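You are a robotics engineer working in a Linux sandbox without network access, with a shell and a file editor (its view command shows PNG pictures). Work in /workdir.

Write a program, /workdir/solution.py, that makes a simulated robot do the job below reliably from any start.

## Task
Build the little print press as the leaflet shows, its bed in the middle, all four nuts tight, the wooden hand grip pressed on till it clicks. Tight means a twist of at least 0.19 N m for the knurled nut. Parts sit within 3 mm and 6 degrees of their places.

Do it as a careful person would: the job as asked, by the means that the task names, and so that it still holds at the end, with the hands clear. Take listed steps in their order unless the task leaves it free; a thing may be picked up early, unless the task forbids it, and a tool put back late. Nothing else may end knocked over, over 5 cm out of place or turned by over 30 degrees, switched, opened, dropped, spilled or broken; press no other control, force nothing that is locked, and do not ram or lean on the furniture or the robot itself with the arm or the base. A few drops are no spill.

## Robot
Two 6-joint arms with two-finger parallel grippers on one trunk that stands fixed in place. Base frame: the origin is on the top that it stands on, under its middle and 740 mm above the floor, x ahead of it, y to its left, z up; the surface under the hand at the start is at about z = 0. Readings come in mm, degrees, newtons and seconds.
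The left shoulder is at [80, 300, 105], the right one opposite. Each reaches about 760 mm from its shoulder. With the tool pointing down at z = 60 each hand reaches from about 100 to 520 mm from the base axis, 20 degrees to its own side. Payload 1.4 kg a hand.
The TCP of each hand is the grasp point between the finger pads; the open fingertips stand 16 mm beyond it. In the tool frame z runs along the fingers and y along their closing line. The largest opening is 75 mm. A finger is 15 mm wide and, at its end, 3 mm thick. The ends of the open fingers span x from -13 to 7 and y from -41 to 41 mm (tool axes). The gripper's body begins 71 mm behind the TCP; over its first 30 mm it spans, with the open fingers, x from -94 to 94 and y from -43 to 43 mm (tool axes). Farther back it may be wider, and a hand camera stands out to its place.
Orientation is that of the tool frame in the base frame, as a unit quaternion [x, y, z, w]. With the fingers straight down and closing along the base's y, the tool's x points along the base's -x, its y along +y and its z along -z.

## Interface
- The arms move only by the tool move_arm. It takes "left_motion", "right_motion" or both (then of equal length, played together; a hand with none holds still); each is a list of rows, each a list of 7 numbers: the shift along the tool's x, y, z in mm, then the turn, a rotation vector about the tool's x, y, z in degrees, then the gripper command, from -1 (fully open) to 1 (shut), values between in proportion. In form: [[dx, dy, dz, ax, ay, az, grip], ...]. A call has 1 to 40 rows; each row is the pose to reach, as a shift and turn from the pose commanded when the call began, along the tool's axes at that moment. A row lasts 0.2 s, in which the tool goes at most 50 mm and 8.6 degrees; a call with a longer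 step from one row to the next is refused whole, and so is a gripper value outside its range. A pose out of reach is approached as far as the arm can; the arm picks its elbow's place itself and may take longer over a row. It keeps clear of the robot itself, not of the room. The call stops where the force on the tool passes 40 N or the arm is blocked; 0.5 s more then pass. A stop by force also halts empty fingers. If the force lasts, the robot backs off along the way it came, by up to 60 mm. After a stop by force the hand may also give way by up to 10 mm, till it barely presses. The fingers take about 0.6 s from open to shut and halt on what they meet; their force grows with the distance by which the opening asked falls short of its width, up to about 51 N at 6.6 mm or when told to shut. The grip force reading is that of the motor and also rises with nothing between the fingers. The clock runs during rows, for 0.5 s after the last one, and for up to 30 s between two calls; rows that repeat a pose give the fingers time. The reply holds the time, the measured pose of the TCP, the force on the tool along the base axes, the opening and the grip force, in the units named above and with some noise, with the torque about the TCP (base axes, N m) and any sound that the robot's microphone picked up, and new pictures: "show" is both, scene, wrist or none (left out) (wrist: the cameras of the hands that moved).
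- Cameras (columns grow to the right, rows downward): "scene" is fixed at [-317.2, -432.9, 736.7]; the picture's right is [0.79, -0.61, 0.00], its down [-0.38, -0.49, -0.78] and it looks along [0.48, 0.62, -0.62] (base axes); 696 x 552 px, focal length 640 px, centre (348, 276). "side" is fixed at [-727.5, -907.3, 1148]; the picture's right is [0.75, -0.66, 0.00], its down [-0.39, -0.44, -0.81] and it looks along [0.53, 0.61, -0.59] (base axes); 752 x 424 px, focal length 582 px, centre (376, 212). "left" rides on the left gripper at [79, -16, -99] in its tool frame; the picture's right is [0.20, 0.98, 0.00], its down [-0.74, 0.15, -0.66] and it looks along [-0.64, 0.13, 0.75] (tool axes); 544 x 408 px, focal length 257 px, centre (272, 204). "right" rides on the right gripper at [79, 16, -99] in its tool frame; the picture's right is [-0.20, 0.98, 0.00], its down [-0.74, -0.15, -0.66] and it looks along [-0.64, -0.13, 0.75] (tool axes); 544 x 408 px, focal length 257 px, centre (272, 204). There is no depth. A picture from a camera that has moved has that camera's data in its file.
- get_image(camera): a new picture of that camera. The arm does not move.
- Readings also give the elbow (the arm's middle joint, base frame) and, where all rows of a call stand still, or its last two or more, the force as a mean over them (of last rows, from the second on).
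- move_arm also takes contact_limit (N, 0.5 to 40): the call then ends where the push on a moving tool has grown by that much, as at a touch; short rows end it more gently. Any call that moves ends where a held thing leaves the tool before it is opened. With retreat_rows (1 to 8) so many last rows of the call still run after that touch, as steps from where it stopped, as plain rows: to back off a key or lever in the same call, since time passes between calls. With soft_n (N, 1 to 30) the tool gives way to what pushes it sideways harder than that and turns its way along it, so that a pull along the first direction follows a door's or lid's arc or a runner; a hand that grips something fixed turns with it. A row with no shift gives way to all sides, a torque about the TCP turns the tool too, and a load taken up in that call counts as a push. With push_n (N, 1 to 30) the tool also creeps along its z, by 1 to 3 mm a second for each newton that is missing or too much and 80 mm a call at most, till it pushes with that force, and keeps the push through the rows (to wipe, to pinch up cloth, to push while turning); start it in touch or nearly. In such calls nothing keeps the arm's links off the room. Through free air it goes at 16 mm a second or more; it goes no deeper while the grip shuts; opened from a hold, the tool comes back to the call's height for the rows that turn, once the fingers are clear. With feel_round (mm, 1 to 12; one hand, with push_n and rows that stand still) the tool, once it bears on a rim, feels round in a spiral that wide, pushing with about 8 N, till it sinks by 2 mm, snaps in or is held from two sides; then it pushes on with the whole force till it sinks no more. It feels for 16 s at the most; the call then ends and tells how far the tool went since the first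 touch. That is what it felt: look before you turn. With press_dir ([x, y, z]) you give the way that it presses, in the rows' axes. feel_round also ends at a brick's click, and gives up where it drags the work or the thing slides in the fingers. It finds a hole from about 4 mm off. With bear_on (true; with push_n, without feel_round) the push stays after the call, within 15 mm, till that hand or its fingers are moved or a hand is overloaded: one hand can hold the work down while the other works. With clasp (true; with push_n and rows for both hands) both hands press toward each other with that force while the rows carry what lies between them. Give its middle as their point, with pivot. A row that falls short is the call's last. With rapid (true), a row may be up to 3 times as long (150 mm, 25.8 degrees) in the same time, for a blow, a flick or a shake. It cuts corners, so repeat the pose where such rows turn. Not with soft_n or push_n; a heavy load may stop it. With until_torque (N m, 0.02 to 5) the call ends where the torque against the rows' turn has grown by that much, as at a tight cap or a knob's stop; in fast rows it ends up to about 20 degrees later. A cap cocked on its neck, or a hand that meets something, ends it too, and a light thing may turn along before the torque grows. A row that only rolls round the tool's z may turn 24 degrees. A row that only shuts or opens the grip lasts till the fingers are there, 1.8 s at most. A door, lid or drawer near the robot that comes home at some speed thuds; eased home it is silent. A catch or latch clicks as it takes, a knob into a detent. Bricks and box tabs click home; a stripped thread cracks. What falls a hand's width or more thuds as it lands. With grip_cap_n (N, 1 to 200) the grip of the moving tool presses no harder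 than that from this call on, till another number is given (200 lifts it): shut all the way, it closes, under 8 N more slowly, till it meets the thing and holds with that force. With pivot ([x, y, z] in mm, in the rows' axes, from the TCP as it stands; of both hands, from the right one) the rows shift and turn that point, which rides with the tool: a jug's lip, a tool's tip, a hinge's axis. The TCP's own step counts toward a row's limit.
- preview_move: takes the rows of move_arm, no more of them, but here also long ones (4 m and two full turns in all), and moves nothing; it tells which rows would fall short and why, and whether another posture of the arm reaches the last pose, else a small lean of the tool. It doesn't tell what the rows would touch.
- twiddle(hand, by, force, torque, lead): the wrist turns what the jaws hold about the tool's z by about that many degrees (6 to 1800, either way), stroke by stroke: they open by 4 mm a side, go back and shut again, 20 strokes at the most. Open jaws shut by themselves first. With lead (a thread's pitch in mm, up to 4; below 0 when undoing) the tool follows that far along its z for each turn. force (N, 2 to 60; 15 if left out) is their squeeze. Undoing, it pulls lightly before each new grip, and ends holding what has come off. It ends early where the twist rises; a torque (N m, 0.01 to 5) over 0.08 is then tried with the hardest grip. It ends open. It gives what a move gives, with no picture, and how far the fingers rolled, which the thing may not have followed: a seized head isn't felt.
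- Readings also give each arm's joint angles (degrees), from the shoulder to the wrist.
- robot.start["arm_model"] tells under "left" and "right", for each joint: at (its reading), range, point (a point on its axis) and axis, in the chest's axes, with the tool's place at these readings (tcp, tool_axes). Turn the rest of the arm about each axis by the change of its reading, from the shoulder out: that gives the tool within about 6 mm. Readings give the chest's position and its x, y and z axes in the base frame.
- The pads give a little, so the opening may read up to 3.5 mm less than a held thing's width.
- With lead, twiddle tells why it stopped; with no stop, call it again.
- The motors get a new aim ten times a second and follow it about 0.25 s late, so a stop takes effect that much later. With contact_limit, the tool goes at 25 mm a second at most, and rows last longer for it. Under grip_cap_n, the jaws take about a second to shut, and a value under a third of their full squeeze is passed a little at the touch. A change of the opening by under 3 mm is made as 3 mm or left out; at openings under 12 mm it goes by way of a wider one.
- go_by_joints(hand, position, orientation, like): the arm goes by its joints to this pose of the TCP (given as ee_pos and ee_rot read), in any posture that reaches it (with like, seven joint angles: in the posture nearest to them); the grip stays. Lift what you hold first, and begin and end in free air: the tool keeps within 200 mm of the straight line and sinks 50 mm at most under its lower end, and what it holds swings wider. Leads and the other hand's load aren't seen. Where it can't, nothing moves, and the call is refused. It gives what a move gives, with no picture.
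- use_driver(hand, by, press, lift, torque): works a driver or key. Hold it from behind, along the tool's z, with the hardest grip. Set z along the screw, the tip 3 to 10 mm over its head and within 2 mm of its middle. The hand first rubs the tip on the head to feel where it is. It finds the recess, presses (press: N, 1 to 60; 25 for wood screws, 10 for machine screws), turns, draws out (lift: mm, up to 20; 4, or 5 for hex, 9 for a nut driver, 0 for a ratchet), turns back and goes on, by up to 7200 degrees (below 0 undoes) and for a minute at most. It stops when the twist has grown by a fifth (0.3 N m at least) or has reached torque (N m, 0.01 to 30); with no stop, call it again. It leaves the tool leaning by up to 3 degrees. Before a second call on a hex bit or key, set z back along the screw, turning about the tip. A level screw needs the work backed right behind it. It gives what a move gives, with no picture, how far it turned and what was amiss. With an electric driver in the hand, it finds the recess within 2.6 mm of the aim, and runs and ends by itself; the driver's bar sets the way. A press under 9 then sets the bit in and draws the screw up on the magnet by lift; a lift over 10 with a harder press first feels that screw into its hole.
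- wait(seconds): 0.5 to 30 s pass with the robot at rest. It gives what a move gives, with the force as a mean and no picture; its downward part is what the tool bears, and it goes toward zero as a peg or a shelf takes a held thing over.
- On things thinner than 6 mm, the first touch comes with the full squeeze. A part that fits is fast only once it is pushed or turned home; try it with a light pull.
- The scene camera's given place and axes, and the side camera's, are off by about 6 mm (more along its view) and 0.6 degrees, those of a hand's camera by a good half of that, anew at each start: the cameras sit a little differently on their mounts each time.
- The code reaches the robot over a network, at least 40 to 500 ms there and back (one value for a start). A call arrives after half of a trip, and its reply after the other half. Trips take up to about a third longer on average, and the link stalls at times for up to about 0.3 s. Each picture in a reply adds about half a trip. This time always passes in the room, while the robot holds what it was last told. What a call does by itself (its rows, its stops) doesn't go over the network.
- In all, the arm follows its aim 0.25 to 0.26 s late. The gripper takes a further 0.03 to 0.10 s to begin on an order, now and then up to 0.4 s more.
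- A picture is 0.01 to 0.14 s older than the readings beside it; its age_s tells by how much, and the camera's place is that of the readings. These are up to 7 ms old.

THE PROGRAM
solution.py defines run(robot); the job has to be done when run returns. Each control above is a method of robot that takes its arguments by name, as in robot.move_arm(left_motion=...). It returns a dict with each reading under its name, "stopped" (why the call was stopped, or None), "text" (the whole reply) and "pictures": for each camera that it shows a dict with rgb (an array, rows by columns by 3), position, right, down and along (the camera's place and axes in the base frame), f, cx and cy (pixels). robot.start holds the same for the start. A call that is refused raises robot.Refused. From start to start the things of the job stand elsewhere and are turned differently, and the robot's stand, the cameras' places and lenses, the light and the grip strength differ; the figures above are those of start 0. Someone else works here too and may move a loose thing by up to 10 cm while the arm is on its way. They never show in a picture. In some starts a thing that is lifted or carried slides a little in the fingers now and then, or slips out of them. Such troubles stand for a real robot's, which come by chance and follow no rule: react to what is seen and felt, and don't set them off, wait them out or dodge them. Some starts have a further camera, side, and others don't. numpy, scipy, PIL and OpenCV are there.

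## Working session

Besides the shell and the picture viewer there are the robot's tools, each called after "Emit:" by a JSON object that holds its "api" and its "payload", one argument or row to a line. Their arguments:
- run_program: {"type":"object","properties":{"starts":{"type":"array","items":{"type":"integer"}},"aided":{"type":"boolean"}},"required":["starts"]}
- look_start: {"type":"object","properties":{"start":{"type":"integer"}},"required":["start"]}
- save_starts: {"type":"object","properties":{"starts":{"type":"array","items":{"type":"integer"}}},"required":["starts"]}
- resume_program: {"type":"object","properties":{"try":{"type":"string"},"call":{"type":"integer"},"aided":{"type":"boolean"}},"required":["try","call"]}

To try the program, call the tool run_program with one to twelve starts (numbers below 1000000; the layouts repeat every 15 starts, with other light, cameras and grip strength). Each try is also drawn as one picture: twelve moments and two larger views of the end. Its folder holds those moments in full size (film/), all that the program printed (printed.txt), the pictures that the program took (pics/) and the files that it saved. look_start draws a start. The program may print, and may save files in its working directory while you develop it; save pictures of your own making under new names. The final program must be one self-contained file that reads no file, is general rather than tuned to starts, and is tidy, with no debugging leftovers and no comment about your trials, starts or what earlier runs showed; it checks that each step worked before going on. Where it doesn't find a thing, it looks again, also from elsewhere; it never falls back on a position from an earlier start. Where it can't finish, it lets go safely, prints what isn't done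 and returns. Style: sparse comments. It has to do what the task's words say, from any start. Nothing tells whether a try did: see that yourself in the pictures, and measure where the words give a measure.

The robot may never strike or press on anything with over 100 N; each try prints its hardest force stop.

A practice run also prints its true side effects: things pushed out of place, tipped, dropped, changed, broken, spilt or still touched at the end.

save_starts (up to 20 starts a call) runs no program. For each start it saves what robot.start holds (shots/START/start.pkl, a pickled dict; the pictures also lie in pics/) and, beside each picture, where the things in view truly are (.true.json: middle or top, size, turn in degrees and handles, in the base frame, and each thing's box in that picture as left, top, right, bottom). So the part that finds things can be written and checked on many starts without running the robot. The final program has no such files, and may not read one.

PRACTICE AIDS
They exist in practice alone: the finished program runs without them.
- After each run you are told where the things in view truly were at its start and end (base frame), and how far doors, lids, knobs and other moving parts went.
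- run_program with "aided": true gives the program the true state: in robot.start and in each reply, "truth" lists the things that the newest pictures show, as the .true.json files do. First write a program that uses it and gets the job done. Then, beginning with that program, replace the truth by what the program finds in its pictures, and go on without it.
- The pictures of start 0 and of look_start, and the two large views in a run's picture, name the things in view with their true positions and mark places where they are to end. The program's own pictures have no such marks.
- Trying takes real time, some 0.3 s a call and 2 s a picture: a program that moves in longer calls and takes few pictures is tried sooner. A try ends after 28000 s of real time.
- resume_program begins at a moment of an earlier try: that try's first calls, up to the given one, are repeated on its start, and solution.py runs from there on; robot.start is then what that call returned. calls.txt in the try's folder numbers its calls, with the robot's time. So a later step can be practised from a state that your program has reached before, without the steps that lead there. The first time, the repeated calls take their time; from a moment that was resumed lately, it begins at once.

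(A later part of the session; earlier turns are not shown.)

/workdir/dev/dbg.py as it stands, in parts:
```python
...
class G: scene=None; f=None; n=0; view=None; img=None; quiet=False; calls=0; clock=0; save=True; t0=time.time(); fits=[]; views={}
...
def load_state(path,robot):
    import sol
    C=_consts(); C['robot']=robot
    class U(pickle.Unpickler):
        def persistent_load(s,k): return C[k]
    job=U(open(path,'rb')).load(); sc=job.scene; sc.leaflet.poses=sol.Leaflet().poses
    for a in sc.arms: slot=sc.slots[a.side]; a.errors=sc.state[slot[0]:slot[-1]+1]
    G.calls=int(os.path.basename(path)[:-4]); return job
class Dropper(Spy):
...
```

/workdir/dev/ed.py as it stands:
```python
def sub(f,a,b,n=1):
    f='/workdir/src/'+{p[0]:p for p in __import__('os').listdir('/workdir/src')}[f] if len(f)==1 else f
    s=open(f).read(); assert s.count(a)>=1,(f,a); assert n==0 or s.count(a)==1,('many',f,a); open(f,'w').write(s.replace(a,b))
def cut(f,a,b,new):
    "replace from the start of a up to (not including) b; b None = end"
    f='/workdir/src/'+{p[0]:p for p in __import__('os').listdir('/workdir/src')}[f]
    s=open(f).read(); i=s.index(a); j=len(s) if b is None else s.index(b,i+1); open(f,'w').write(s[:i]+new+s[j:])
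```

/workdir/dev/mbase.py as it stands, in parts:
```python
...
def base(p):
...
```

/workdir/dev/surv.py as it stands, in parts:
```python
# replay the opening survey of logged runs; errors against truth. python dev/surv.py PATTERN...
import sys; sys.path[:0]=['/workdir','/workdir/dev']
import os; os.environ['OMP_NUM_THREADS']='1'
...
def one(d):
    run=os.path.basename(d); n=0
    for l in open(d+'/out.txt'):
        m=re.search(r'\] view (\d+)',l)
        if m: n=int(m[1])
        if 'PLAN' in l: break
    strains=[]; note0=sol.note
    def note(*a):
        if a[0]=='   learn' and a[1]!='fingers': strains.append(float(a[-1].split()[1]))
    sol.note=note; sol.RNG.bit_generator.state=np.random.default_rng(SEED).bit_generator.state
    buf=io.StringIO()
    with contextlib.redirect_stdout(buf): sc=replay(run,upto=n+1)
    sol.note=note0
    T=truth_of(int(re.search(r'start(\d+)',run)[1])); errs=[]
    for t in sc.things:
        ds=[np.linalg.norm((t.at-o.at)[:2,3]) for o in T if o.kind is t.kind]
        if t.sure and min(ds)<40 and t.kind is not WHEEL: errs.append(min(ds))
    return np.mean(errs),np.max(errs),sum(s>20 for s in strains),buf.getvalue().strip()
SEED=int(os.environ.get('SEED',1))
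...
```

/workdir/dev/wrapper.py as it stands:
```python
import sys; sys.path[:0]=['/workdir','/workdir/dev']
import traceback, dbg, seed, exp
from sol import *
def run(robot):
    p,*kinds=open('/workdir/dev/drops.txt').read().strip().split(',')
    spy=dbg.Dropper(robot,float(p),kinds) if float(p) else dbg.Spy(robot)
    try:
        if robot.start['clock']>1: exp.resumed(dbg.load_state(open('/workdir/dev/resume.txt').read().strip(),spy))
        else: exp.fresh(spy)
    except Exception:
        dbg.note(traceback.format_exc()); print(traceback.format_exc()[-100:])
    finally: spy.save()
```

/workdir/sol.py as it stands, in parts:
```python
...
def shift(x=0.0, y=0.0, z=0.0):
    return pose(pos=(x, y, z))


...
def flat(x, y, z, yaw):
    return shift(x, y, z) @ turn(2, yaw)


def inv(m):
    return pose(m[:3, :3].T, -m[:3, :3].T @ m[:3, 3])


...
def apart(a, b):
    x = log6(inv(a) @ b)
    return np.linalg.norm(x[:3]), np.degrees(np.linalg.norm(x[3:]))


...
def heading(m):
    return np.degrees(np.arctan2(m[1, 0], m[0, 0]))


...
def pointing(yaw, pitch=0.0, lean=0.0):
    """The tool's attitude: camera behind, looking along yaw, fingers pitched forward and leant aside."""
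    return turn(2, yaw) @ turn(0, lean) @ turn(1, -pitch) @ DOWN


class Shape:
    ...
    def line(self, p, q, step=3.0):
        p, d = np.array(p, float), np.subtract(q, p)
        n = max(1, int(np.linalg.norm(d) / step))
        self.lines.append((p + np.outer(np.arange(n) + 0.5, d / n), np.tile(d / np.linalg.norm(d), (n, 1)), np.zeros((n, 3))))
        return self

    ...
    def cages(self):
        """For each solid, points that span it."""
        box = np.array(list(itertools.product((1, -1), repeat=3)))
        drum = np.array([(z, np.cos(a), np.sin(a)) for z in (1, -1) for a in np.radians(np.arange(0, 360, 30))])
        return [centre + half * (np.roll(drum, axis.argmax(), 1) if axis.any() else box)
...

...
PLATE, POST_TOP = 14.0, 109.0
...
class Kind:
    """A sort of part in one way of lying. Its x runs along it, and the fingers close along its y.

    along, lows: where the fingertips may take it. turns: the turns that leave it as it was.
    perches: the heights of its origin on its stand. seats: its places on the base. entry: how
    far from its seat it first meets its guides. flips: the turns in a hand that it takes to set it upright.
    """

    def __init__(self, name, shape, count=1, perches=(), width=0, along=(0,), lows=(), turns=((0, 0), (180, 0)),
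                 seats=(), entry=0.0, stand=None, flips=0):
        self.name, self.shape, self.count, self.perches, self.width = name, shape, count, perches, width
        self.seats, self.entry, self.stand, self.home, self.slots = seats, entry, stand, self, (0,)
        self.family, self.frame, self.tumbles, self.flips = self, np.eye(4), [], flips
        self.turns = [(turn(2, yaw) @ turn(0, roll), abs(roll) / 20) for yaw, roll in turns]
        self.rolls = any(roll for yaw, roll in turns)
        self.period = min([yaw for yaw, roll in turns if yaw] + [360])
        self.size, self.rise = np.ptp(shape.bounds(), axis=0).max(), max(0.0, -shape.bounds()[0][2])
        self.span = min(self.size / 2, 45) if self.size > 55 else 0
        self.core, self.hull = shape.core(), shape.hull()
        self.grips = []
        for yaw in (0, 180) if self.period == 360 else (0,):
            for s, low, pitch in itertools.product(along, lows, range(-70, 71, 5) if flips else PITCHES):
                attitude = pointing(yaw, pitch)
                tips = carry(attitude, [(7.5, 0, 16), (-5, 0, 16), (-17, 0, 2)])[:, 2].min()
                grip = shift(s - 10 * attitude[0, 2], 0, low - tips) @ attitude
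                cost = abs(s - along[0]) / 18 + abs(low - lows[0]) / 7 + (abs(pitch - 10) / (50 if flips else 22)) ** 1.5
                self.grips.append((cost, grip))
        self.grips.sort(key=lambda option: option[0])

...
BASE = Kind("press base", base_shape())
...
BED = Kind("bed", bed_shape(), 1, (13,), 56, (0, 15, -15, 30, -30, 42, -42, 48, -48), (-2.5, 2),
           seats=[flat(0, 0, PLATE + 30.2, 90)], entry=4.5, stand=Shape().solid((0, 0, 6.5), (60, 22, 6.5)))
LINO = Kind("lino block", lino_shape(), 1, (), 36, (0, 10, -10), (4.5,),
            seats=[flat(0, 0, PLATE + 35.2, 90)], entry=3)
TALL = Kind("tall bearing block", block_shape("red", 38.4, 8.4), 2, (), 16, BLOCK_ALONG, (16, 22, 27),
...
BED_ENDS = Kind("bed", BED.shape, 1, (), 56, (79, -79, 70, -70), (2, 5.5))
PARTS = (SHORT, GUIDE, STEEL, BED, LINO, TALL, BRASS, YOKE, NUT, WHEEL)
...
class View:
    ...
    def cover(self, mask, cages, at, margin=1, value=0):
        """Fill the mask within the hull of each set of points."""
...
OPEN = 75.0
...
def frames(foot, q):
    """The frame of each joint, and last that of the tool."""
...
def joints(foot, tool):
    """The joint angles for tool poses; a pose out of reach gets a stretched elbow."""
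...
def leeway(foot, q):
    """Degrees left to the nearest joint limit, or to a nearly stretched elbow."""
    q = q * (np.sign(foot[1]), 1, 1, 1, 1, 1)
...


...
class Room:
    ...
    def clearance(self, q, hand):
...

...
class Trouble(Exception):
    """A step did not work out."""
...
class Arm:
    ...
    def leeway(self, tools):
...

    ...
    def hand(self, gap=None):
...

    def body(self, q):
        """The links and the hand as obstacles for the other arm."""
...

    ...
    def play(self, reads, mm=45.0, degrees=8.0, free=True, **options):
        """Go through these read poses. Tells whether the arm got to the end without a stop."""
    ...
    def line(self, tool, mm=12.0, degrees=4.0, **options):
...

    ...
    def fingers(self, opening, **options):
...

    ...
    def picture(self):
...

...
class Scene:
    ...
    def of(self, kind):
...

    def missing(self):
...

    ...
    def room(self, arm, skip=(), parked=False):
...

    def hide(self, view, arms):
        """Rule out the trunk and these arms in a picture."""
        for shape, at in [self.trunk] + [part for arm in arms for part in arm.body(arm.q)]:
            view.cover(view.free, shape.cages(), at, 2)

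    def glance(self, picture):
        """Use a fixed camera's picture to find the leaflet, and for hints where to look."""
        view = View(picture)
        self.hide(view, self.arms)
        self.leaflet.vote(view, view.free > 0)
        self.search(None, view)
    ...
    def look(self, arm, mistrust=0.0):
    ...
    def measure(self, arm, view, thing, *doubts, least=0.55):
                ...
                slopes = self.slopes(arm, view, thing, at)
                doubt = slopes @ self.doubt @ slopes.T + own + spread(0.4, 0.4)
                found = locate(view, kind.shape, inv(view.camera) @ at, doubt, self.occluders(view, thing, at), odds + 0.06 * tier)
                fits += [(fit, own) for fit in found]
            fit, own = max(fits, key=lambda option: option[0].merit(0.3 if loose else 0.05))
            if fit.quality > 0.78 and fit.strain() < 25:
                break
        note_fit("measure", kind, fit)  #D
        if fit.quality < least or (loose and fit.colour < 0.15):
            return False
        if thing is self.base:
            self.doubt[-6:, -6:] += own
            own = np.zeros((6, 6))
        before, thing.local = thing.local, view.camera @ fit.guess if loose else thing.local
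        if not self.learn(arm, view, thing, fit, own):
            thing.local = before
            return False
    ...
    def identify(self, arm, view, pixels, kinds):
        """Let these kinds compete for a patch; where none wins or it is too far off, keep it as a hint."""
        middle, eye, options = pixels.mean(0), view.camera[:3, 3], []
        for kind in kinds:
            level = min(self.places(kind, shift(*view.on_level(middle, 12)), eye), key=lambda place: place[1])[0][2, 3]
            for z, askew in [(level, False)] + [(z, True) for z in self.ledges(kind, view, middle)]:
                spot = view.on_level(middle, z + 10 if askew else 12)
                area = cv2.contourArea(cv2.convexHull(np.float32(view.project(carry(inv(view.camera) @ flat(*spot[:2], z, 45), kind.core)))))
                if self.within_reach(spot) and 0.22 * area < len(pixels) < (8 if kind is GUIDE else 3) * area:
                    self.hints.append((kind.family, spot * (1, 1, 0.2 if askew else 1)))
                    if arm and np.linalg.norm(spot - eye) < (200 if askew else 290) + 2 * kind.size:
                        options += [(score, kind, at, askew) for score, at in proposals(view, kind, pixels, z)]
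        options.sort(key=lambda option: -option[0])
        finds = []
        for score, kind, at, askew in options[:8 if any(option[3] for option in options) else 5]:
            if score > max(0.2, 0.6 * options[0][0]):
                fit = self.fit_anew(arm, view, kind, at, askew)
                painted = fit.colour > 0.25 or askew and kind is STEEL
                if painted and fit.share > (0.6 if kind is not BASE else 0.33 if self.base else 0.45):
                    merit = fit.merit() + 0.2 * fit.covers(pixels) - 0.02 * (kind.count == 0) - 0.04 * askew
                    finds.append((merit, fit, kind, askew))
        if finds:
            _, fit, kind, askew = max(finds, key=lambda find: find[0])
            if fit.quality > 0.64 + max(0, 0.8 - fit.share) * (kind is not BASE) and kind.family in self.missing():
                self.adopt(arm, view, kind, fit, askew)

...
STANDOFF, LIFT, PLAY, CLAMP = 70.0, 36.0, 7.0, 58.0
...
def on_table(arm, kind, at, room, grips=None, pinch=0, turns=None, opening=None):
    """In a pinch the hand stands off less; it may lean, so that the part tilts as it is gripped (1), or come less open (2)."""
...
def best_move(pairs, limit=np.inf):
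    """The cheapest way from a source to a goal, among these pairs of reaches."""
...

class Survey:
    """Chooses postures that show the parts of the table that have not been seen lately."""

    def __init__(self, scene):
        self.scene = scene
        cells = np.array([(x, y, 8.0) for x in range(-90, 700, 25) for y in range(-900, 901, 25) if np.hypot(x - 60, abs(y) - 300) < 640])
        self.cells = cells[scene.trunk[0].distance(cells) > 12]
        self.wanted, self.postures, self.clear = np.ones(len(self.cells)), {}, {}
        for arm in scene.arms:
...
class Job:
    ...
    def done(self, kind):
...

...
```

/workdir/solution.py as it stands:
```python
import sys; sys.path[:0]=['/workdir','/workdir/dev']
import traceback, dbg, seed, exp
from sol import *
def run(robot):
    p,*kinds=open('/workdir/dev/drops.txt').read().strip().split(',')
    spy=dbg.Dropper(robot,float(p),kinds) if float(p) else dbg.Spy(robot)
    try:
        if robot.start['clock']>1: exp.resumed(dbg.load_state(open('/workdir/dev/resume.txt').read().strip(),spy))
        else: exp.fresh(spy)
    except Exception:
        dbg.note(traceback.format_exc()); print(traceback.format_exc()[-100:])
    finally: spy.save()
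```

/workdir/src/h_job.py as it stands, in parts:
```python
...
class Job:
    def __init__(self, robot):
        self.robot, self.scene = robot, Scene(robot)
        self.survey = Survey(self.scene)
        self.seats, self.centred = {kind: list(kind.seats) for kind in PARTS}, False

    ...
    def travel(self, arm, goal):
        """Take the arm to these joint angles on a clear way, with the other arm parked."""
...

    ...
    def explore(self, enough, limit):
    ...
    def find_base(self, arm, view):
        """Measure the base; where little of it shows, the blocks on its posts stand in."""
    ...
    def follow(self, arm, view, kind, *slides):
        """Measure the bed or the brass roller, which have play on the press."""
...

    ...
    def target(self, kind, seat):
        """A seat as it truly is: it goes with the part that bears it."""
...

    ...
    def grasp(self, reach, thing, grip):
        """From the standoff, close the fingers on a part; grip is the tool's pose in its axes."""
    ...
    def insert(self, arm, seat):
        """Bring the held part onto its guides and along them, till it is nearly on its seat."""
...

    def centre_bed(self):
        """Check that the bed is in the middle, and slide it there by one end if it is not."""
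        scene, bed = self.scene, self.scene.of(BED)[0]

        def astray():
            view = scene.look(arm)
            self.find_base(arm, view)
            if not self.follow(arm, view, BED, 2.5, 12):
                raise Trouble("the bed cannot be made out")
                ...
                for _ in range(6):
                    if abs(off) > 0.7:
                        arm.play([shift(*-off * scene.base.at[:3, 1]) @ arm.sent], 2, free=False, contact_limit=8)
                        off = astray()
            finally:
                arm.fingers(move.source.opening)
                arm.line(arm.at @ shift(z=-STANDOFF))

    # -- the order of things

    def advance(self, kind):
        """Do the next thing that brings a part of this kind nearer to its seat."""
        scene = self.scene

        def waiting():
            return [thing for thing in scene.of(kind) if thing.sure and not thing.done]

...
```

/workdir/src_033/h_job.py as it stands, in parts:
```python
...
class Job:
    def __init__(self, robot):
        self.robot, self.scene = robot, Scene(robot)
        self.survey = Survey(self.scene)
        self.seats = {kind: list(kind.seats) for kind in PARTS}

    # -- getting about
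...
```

View /workdir/v/a.png

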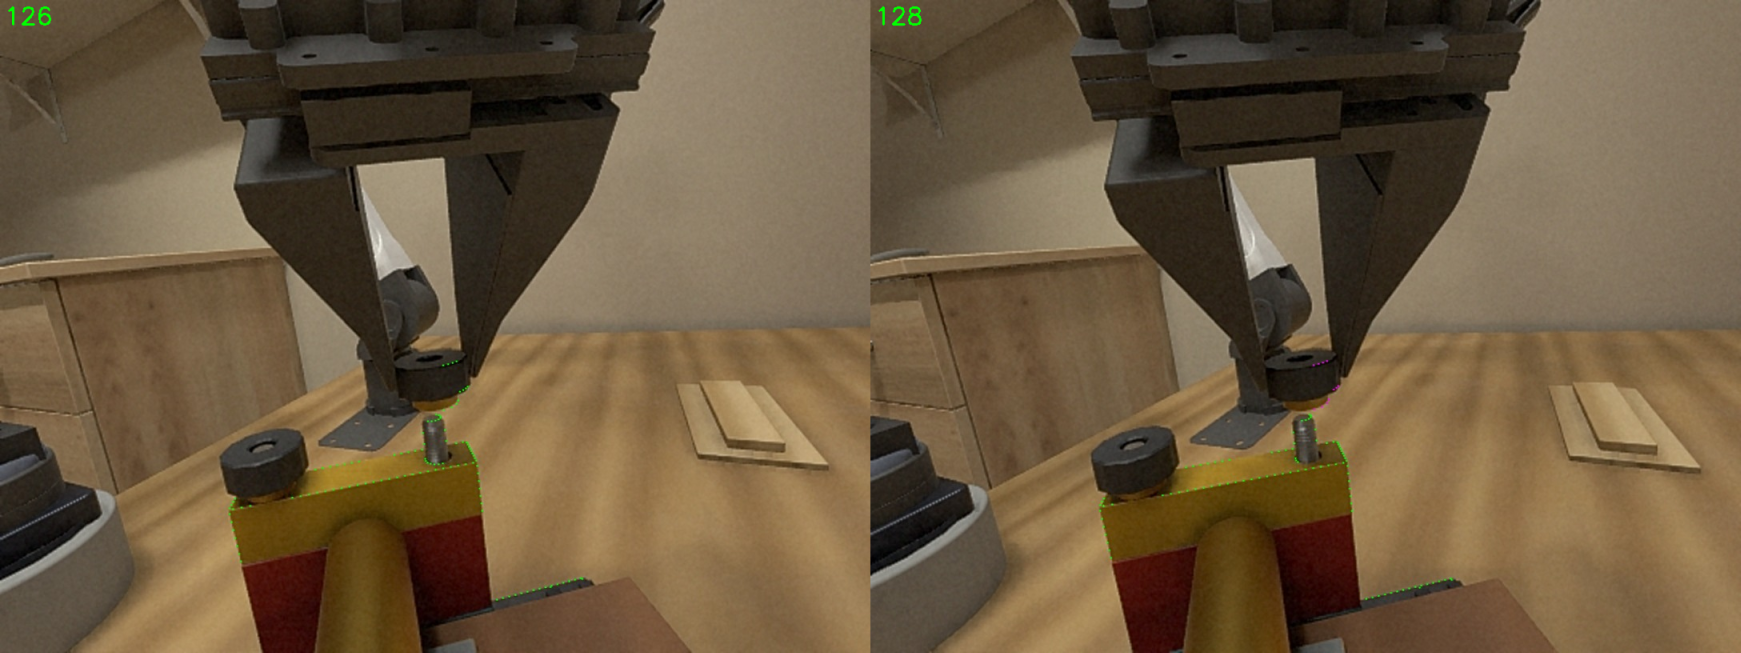

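```bash
cd /workdir; cat dev/ed.py; cat > /tmp/e1.py <<'EOF'
import sys; sys.path.insert(0,'/workdir/dev')
from ed import *
sub('f','''    def hide(self, view, arms):
        """Rule out the trunk and these arms in a picture."""
        for shape, at in [self.trunk] + [part for arm in arms for part in arm.body(arm.q)]:
            view.cover(view.free, shape.cages(), at, 2)
''','''    def hide(self, view, arms):
        """Rule out the trunk and these arms in a picture, except behind the press or a held part close by."""
        bare = np.ones_like(view.free)
        for shape, at in [self.trunk] + [part for arm in arms for part in arm.body(arm.q)]:
            view.cover(bare, shape.cages(), at, 2)
        for thing in self.things:
            if thing.parent and thing.sure and apart(view.camera, thing.at)[0] < 220:
                view.cover(bare, thing.kind.shape.cages(), thing.at, 8, 1)
        view.free &= bare
''')
sub('f','''        if fit.quality < least or (loose and fit.colour < 0.15):''','''        if fit.quality < least + loose * kind.family.plain or (loose and fit.colour < 0.15):''')
sub('f','''            if fit.quality > 0.64 + max(0, 0.8 - fit.share) * (kind is not BASE) and kind.family in self.missing():''',
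'''            if fit.quality > 0.64 + kind.family.plain + max(0, 0.8 - fit.share) * (kind is not BASE) and kind.family in self.missing():''')
sub('b','''far from its seat it first meets its guides. flips: the turns in a hand that it takes to set it upright.
''','''far from its seat it first meets its guides. flips: the turns in a hand that it takes to set it upright.
    plain: how much better its outline has to match, because other things have much the same.
''')
sub('b','''seats=(), entry=0.0, stand=None, flips=0):''','''seats=(), entry=0.0, stand=None, flips=0, plain=0.0):''')
sub('b','''self.family, self.frame, self.tumbles, self.flips = self, np.eye(4), [], flips''','''self.family, self.frame, self.tumbles, self.flips, self.plain = self, np.eye(4), [], flips, plain''')
sub('b','''seats=[flat(0, 0, PLATE + 35.2, 90)], entry=3)''','''seats=[flat(0, 0, PLATE + 35.2, 90)], entry=3, plain=0.12)''')
sub('g','''class Survey:''','''def bed_views(scene):
    """For each end of the bed an arm and joint angles that show it from across, so that its height hardly matters."""
    bed, rooms = scene.of(BED)[0], {arm: scene.room(arm, parked=True) for arm in scene.arms}
    for side in (1, -1):
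        end, options = bed.at @ shift(side * BED.size / 2, 0, 8), []
        for arm, yaw, pitch, far in itertools.product(scene.arms, range(0, 360, 15), (0, 15, 30), (85, 60)):
            tool = shift(*end[:3, 3]) @ pointing(yaw, pitch) @ shift(-35, 0, -far)
            eye = (inv(end) @ tool @ arm.mount)[:3, 3]
            if arm.leeway(tool) > 5:
                options.append((abs(side * eye[0] / eye[2] - 0.1) + pitch / 200 - far / 500, arm, joints(arm.foot, tool)))
        options.sort(key=lambda option: option[0])
        yield from itertools.islice(((arm, q) for _, arm, q in options if rooms[arm].clearance(q, arm.hand(OPEN)) > 10), 1)


class Survey:''')
cut('h','    def centre_bed(self):','    # -- the order of things','''    def bed_offset(self):
        """How far the bed is from the middle, by a look at each of its ends."""
        scene, bed, offsets = self.scene, self.scene.of(BED)[0], []
        self.explore(lambda: scene.base.sure, 12)
        for arm, q in bed_views(scene):
            arm.opening = OPEN
            self.travel(arm, q)
            view = scene.look(arm)
            self.find_base(arm, view)
            if self.follow(arm, view, BED, 2.5, 12):
                offsets.append(bed.local[1, 3])
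                scene.of(LINO)[0].local = self.target(LINO, LINO.seats[0])
        note("BED", np.array(offsets))  #D
        if not offsets or np.ptp(offsets) > 3:
            raise Trouble("the bed cannot be made out")
        return np.mean(offsets)

    def centre_bed(self):
        """Check that the bed is in the middle, and slide it there by one end if it is not."""
        scene, bed, off = self.scene, self.scene.of(BED)[0], self.bed_offset()
        self.centred, self.bed_slack = abs(off) < self.bed_slack, min(2.5, self.bed_slack + 0.45)
        if self.centred:
            return
        reaches = [on_table(arm, BED_ENDS, bed.at, scene.room(arm, [bed], parked=True), opening=63) for arm in scene.arms]
        move = best_move([(reach, reach) for reach in reaches])
        if move is None:
            raise Trouble("no way to the bed's ends")
        arm, way = move.source.arm, scene.base.at[:3, 1]
        arm.opening = OPEN
        self.travel(arm, joints(arm.foot, bed.at @ move.take @ move.grip @ shift(z=-STANDOFF)))
        self.find_base(arm, scene.look(arm))
        self.grasp(move.source, bed, move.take @ move.grip)
        goal = arm.at[:3, 3] @ way - off
        for _ in range(5):
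            left = goal - arm.at[:3, 3] @ way
            note("slide", left, arm.force)  #D
            if abs(left) > 0.4:
                arm.play([shift(*left * way) @ arm.sent], 2, free=False, contact_limit=8)
        arm.fingers(move.source.opening)
        arm.line(arm.at @ shift(z=-STANDOFF))
        for thing in (bed, scene.of(LINO)[0]):
            thing.local = shift(y=-off) @ thing.local

''')
sub('h','''        self.seats, self.centred = {kind: list(kind.seats) for kind in PARTS}, False''','''        self.seats = {kind: list(kind.seats) for kind in PARTS}
        self.centred, self.bed_slack = False, 1.2''')
EOF
python /tmp/e1.py; sh dev/build.sh; grep -n "def centre_bed" -A3 src/h_job.py; grep -c "the order of things" src/h_job.py; grep -E "BED|GRIP bed" runs/038_start1{08,11,17,10}/out.txt | cut -c1-150
```

```text
def sub(f,a,b,n=1):
    f='/workdir/src/'+{p[0]:p for p in __import__('os').listdir('/workdir/src')}[f] if len(f)==1 else f
    s=open(f).read(); assert s.count(a)>=1,(f,a); assert n==0 or s.count(a)==1,('many',f,a); open(f,'w').write(s.replace(a,b))
def cut(f,a,b,new):
    "replace from the start of a up to (not including) b; b None = end"
    f='/workdir/src/'+{p[0]:p for p in __import__('os').listdir('/workdir/src')}[f]
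    s=open(f).read(); i=s.index(a); j=len(s) if b is None else s.index(b,i+1); open(f,'w').write(s[:i]+new+s[j:])
489:    def centre_bed(self):
490-        """Check that the bed is in the middle, and slide it there by one end if it is not."""
491-        scene, bed, off = self.scene, self.scene.of(BED)[0], self.bed_offset()
492-        self.centred, self.bed_slack = abs(off) < self.bed_slack, min(2.5, self.bed_slack + 0.45)
1
runs/038_start108/out.txt:[313 531] GRIP bed gap 55.70 off [1.13 0.03 0.84]
runs/038_start108/out.txt:[1228 2045] BED -2.75 [-0.5  1.1 -0.7]
runs/038_start108/out.txt:[1236 2056] GRIP bed gap 54.90 off [-1.12  0.51  0.54]
runs/038_start108/out.txt:[1239 2059] BED -1.97 [ 1.  -1.4  1.8]
runs/038_start108/out.txt:[1242 2062] BED -1.52 [ 0.8 -1.7  1.5]
runs/038_start108/out.txt:[1245 2065] BED -0.40 [ 2.3 -1.1  1.3]
runs/038_start108/out.txt:[1251 2079] BED -1.87 [1.5 0.5 0.6]
runs/038_start108/out.txt:[1257 2088] GRIP bed gap 55.30 off [-1.13 -0.47  0.4 ]
runs/038_start108/out.txt:[1260 2090] BED -2.14 [ 0.6 -0.4  1.3]
runs/038_start108/out.txt:[1263 2093] BED -0.84 [ 0.2 -0.5 -0.1]
runs/038_start108/out.txt:[1266 2096] BED 1.08 [ 0.4  0.5 -0.4]
runs/038_start108/out.txt:[1269 2099] BED 0.94 [ 1.6 -0.6  0.5]
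runs/038_start108/out.txt:[1272 2102] BED 1.79 [ 0.   0.2 -0.7]
runs/038_start108/out.txt:[1275 2106] BED 0.11 [-0.4  1.2  0. ]
runs/038_start108/out.txt:[1281 2113] BED 0.27 [ 1.  -0.1  0.2]
runs/038_start111/out.txt:[489 762] GRIP bed gap 55.50 off [-0.47  0.08  0.36]
runs/038_start111/out.txt:[1717 2546] BED -1.77 [-0.8 -0.2 -0.2]
runs/038_start111/out.txt:[1722 2553] GRIP bed gap 55.00 off [-0.9  -0.8   0.37]
runs/038_start111/out.txt:[1725 2555] BED -1.83 [ 0.8 -0.5  1.1]
runs/038_start111/out.txt:[1728 2557] BED -1.01 [ 0.8 -0.8  2.5]
runs/038_start111/out.txt:[1731 2560] BED -1.02 [ 1.3 -1.8  1.7]
runs/038_start111/out.txt:[1734 2562] BED 0.10 [ 0.8 -1.5  0.7]
runs/038_start111/out.txt:[1740 2570] BED -0.16 [-1.3  0.5 -1.3]
runs/038_start117/out.txt:[244 441] GRIP bed gap 55.60 off [ 0.26 -0.82  0.22]
runs/038_start117/out.txt:[1177 2098] BED 2.04 [-0.6  2.  -0.4]
runs/038_start117/out.txt:[1182 2106] GRIP bed gap 54.90 off [-1.52 -0.06 -0.03]
runs/038_start117/out.txt:[1185 2108] BED 2.43 [-0.2 -0.2  2.3]
runs/038_start117/out.txt:[1188 2112] BED 1.62 [-0.5 -0.9  1.8]
runs/038_start117/out.txt:[1191 2115] BED 0.43 [-0.7 -1.   2.7]
runs/038_start117/out.txt:[1197 2124] BED 0.17 [ 0.4 -0.1 -0.7]
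runs/038_start110/out.txt:[380 656] GRIP bed gap 55.40 off [-0.86  0.09  1.1 ]
runs/038_start110/out.txt:[1170 2053] BED -2.52 [-1.5  0.3 -0.7]
runs/038_start110/out.txt:[1178 2065] GRIP bed gap 55.00 off [-0.31 -0.6   0.12]
runs/038_start110/out.txt:[1181 2067] BED -5.49 [0.6 0.1 1.3]
runs/038_start110/out.txt:[1190 2079] BED 1.23 [-1.1  1.3 -0.4]
```

```bash
cd /workdir; python - <<'EOF'
import sys; sys.path.insert(0,'dev')
from ed import sub
sub('dev/dbg.py',"    G.calls=int(os.path.basename(path)[:-4]); return job","""    for t in sc.things:
        if not hasattr(t,'anchor'): t.anchor=np.zeros((6,sol.UNKNOWNS))
    if not hasattr(job,'bed_slack'): job.bed_slack=1.2
    G.calls=int(os.path.basename(path)[:-4]); return job""")
EOF
cat > /tmp/bv.py <<'EOF'
import sys,glob,os,time; sys.path[:0]=['/workdir','/workdir/dev']
import dbg, sol; from sol import *
dbg.G.quiet=True
for r in sorted(glob.glob('runs/038_*')+glob.glob('runs/034_*')):
    st=sorted(glob.glob(r+'/states/*.pkl'),key=lambda p:int(os.path.basename(p)[:-4]))[-1]
    try: job=dbg.load_state(st,None)
    except Exception as e: print(r,'load',e); continue
    sc=job.scene
    if not job.done(WHEEL): continue
    t=time.time(); out=[]
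    for arm,q in bed_views(sc):
        tool=frames(arm.foot,q)[-1]; bed=sc.of(BED)[0]; eye=(inv(bed.at)@tool@arm.mount)[:3,3]
        out.append('%s eye %s tilt %.0f lee %.0f'%(arm.side[0],eye.round(),np.degrees(np.arccos(-tool[2,2])),arm.leeway(tool)))
    print(r[5:],sc.base.at[:2,3].round(),'%.0f'%heading(sc.base.at),out,'%.1fs'%(time.time()-t))
EOF
python /tmp/bv.py
```

```text
038_start105 [216. 178.] 143 ['l eye [105. -44. 190.] tilt 0 lee 13', 'l eye [-102.  -44.  191.] tilt 0 lee 13'] 0.2s
038_start106 [203. -79.] 97 ['r eye [101. -51. 193.] tilt 0 lee 6', 'r eye [-99.  52. 193.] tilt 0 lee 7'] 0.3s
038_start108 [331.  40.] -3 ['l eye [104.  43. 163.] tilt 0 lee 8', 'r eye [-110.  -37.  196.] tilt 0 lee 8'] 0.3s
038_start109 [308. 123.] 92 ['l eye [101. -42. 190.] tilt 0 lee 7', 'l eye [-97.  42. 190.] tilt 0 lee 5'] 0.3s
038_start110 [297.  97.] 89 ['l eye [101. -45. 192.] tilt 0 lee 8', 'l eye [-98.  46. 192.] tilt 0 lee 7'] 0.3s
038_start111 [197.  34.] 69 ['l eye [102.  42. 191.] tilt 0 lee 9', 'l eye [-105.  -38.  191.] tilt 0 lee 8'] 0.3s
038_start112 [215. -74.] 92 ['r eye [106.  35. 185.] tilt 0 lee 10', 'r eye [-105.   33.  185.] tilt 0 lee 10'] 0.3s
038_start113 [278. -26.] 88 ['r eye [104.  44. 190.] tilt 0 lee 7', 'r eye [-114.   36.  190.] tilt 0 lee 6'] 0.3s
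038_start114 [303.  29.] 54 ['l eye [104.  44. 194.] tilt 0 lee 8', 'r eye [-102.   85.  171.] tilt 15 lee 11'] 0.3s
038_start115 [ 305. -210.] 95 ['r eye [105. -42. 185.] tilt 0 lee 7', 'r eye [-100.  -42.  186.] tilt 0 lee 8'] 0.2s
038_start117 [237.  -5.] 125 ['r eye [104. -45. 194.] tilt 0 lee 10', 'r eye [-102.   44.  169.] tilt nan lee 8'] 0.2s/tmp/bv.py:13: RuntimeWarning: invalid value encountered in arccos
  out.append('%s eye %s tilt %.0f lee %.0f'%(arm.side[0],eye.round(),np.degrees(np.arccos(-tool[2,2])),arm.leeway(tool)))
```

```bash
cd /workdir; rm -rf src_039; cp -r src src_039; cat dev/drops.txt; cmp solution.py dev/wrapper.py; python dev/lint.py final.py | grep undef; head -c 600 runs/038_start105/calls.txt; ls runs/038_start105; df -h /workdir | tail -1
```

```text
0
1 3.4 s wait
2 3.9 s get_image
3 7.2 s move_arm
4 8.7 s wait
5 9.1 s get_image
6 12.7 s move_arm
7 13.2 s get_image
8 14.5 s preview_move
9 21.7 s move_arm
10 23.1 s wait
11 23.6 s get_image
12 27.1 s preview_move
13 34.2 s move_arm
14 34.7 s preview_move
15 38.9 s move_arm
16 40.3 s wait
17 40.8 s get_image
18 43.1 s preview_move
19 51.3 s move_arm
20 52.7 s wait
21 53.1 s get_image
22 55.5 s preview_move
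23 60.7 s move_arm
24 61.2 s preview_move
25 65.6 s move_arm
26 67.0 s wait
27 67.5 s get_image
28 70.4 s preview_move
29 74.8 s move_arm
30 75.3 s preview_move
31 80.4 s move_arm
32 81.9 s calls.txt
film
film.png
fits.pkl
log.pkl
out.txt
pics
printed.txt
solution.py
states
views
/dev/vda        252G   55G   27G  68% /
```

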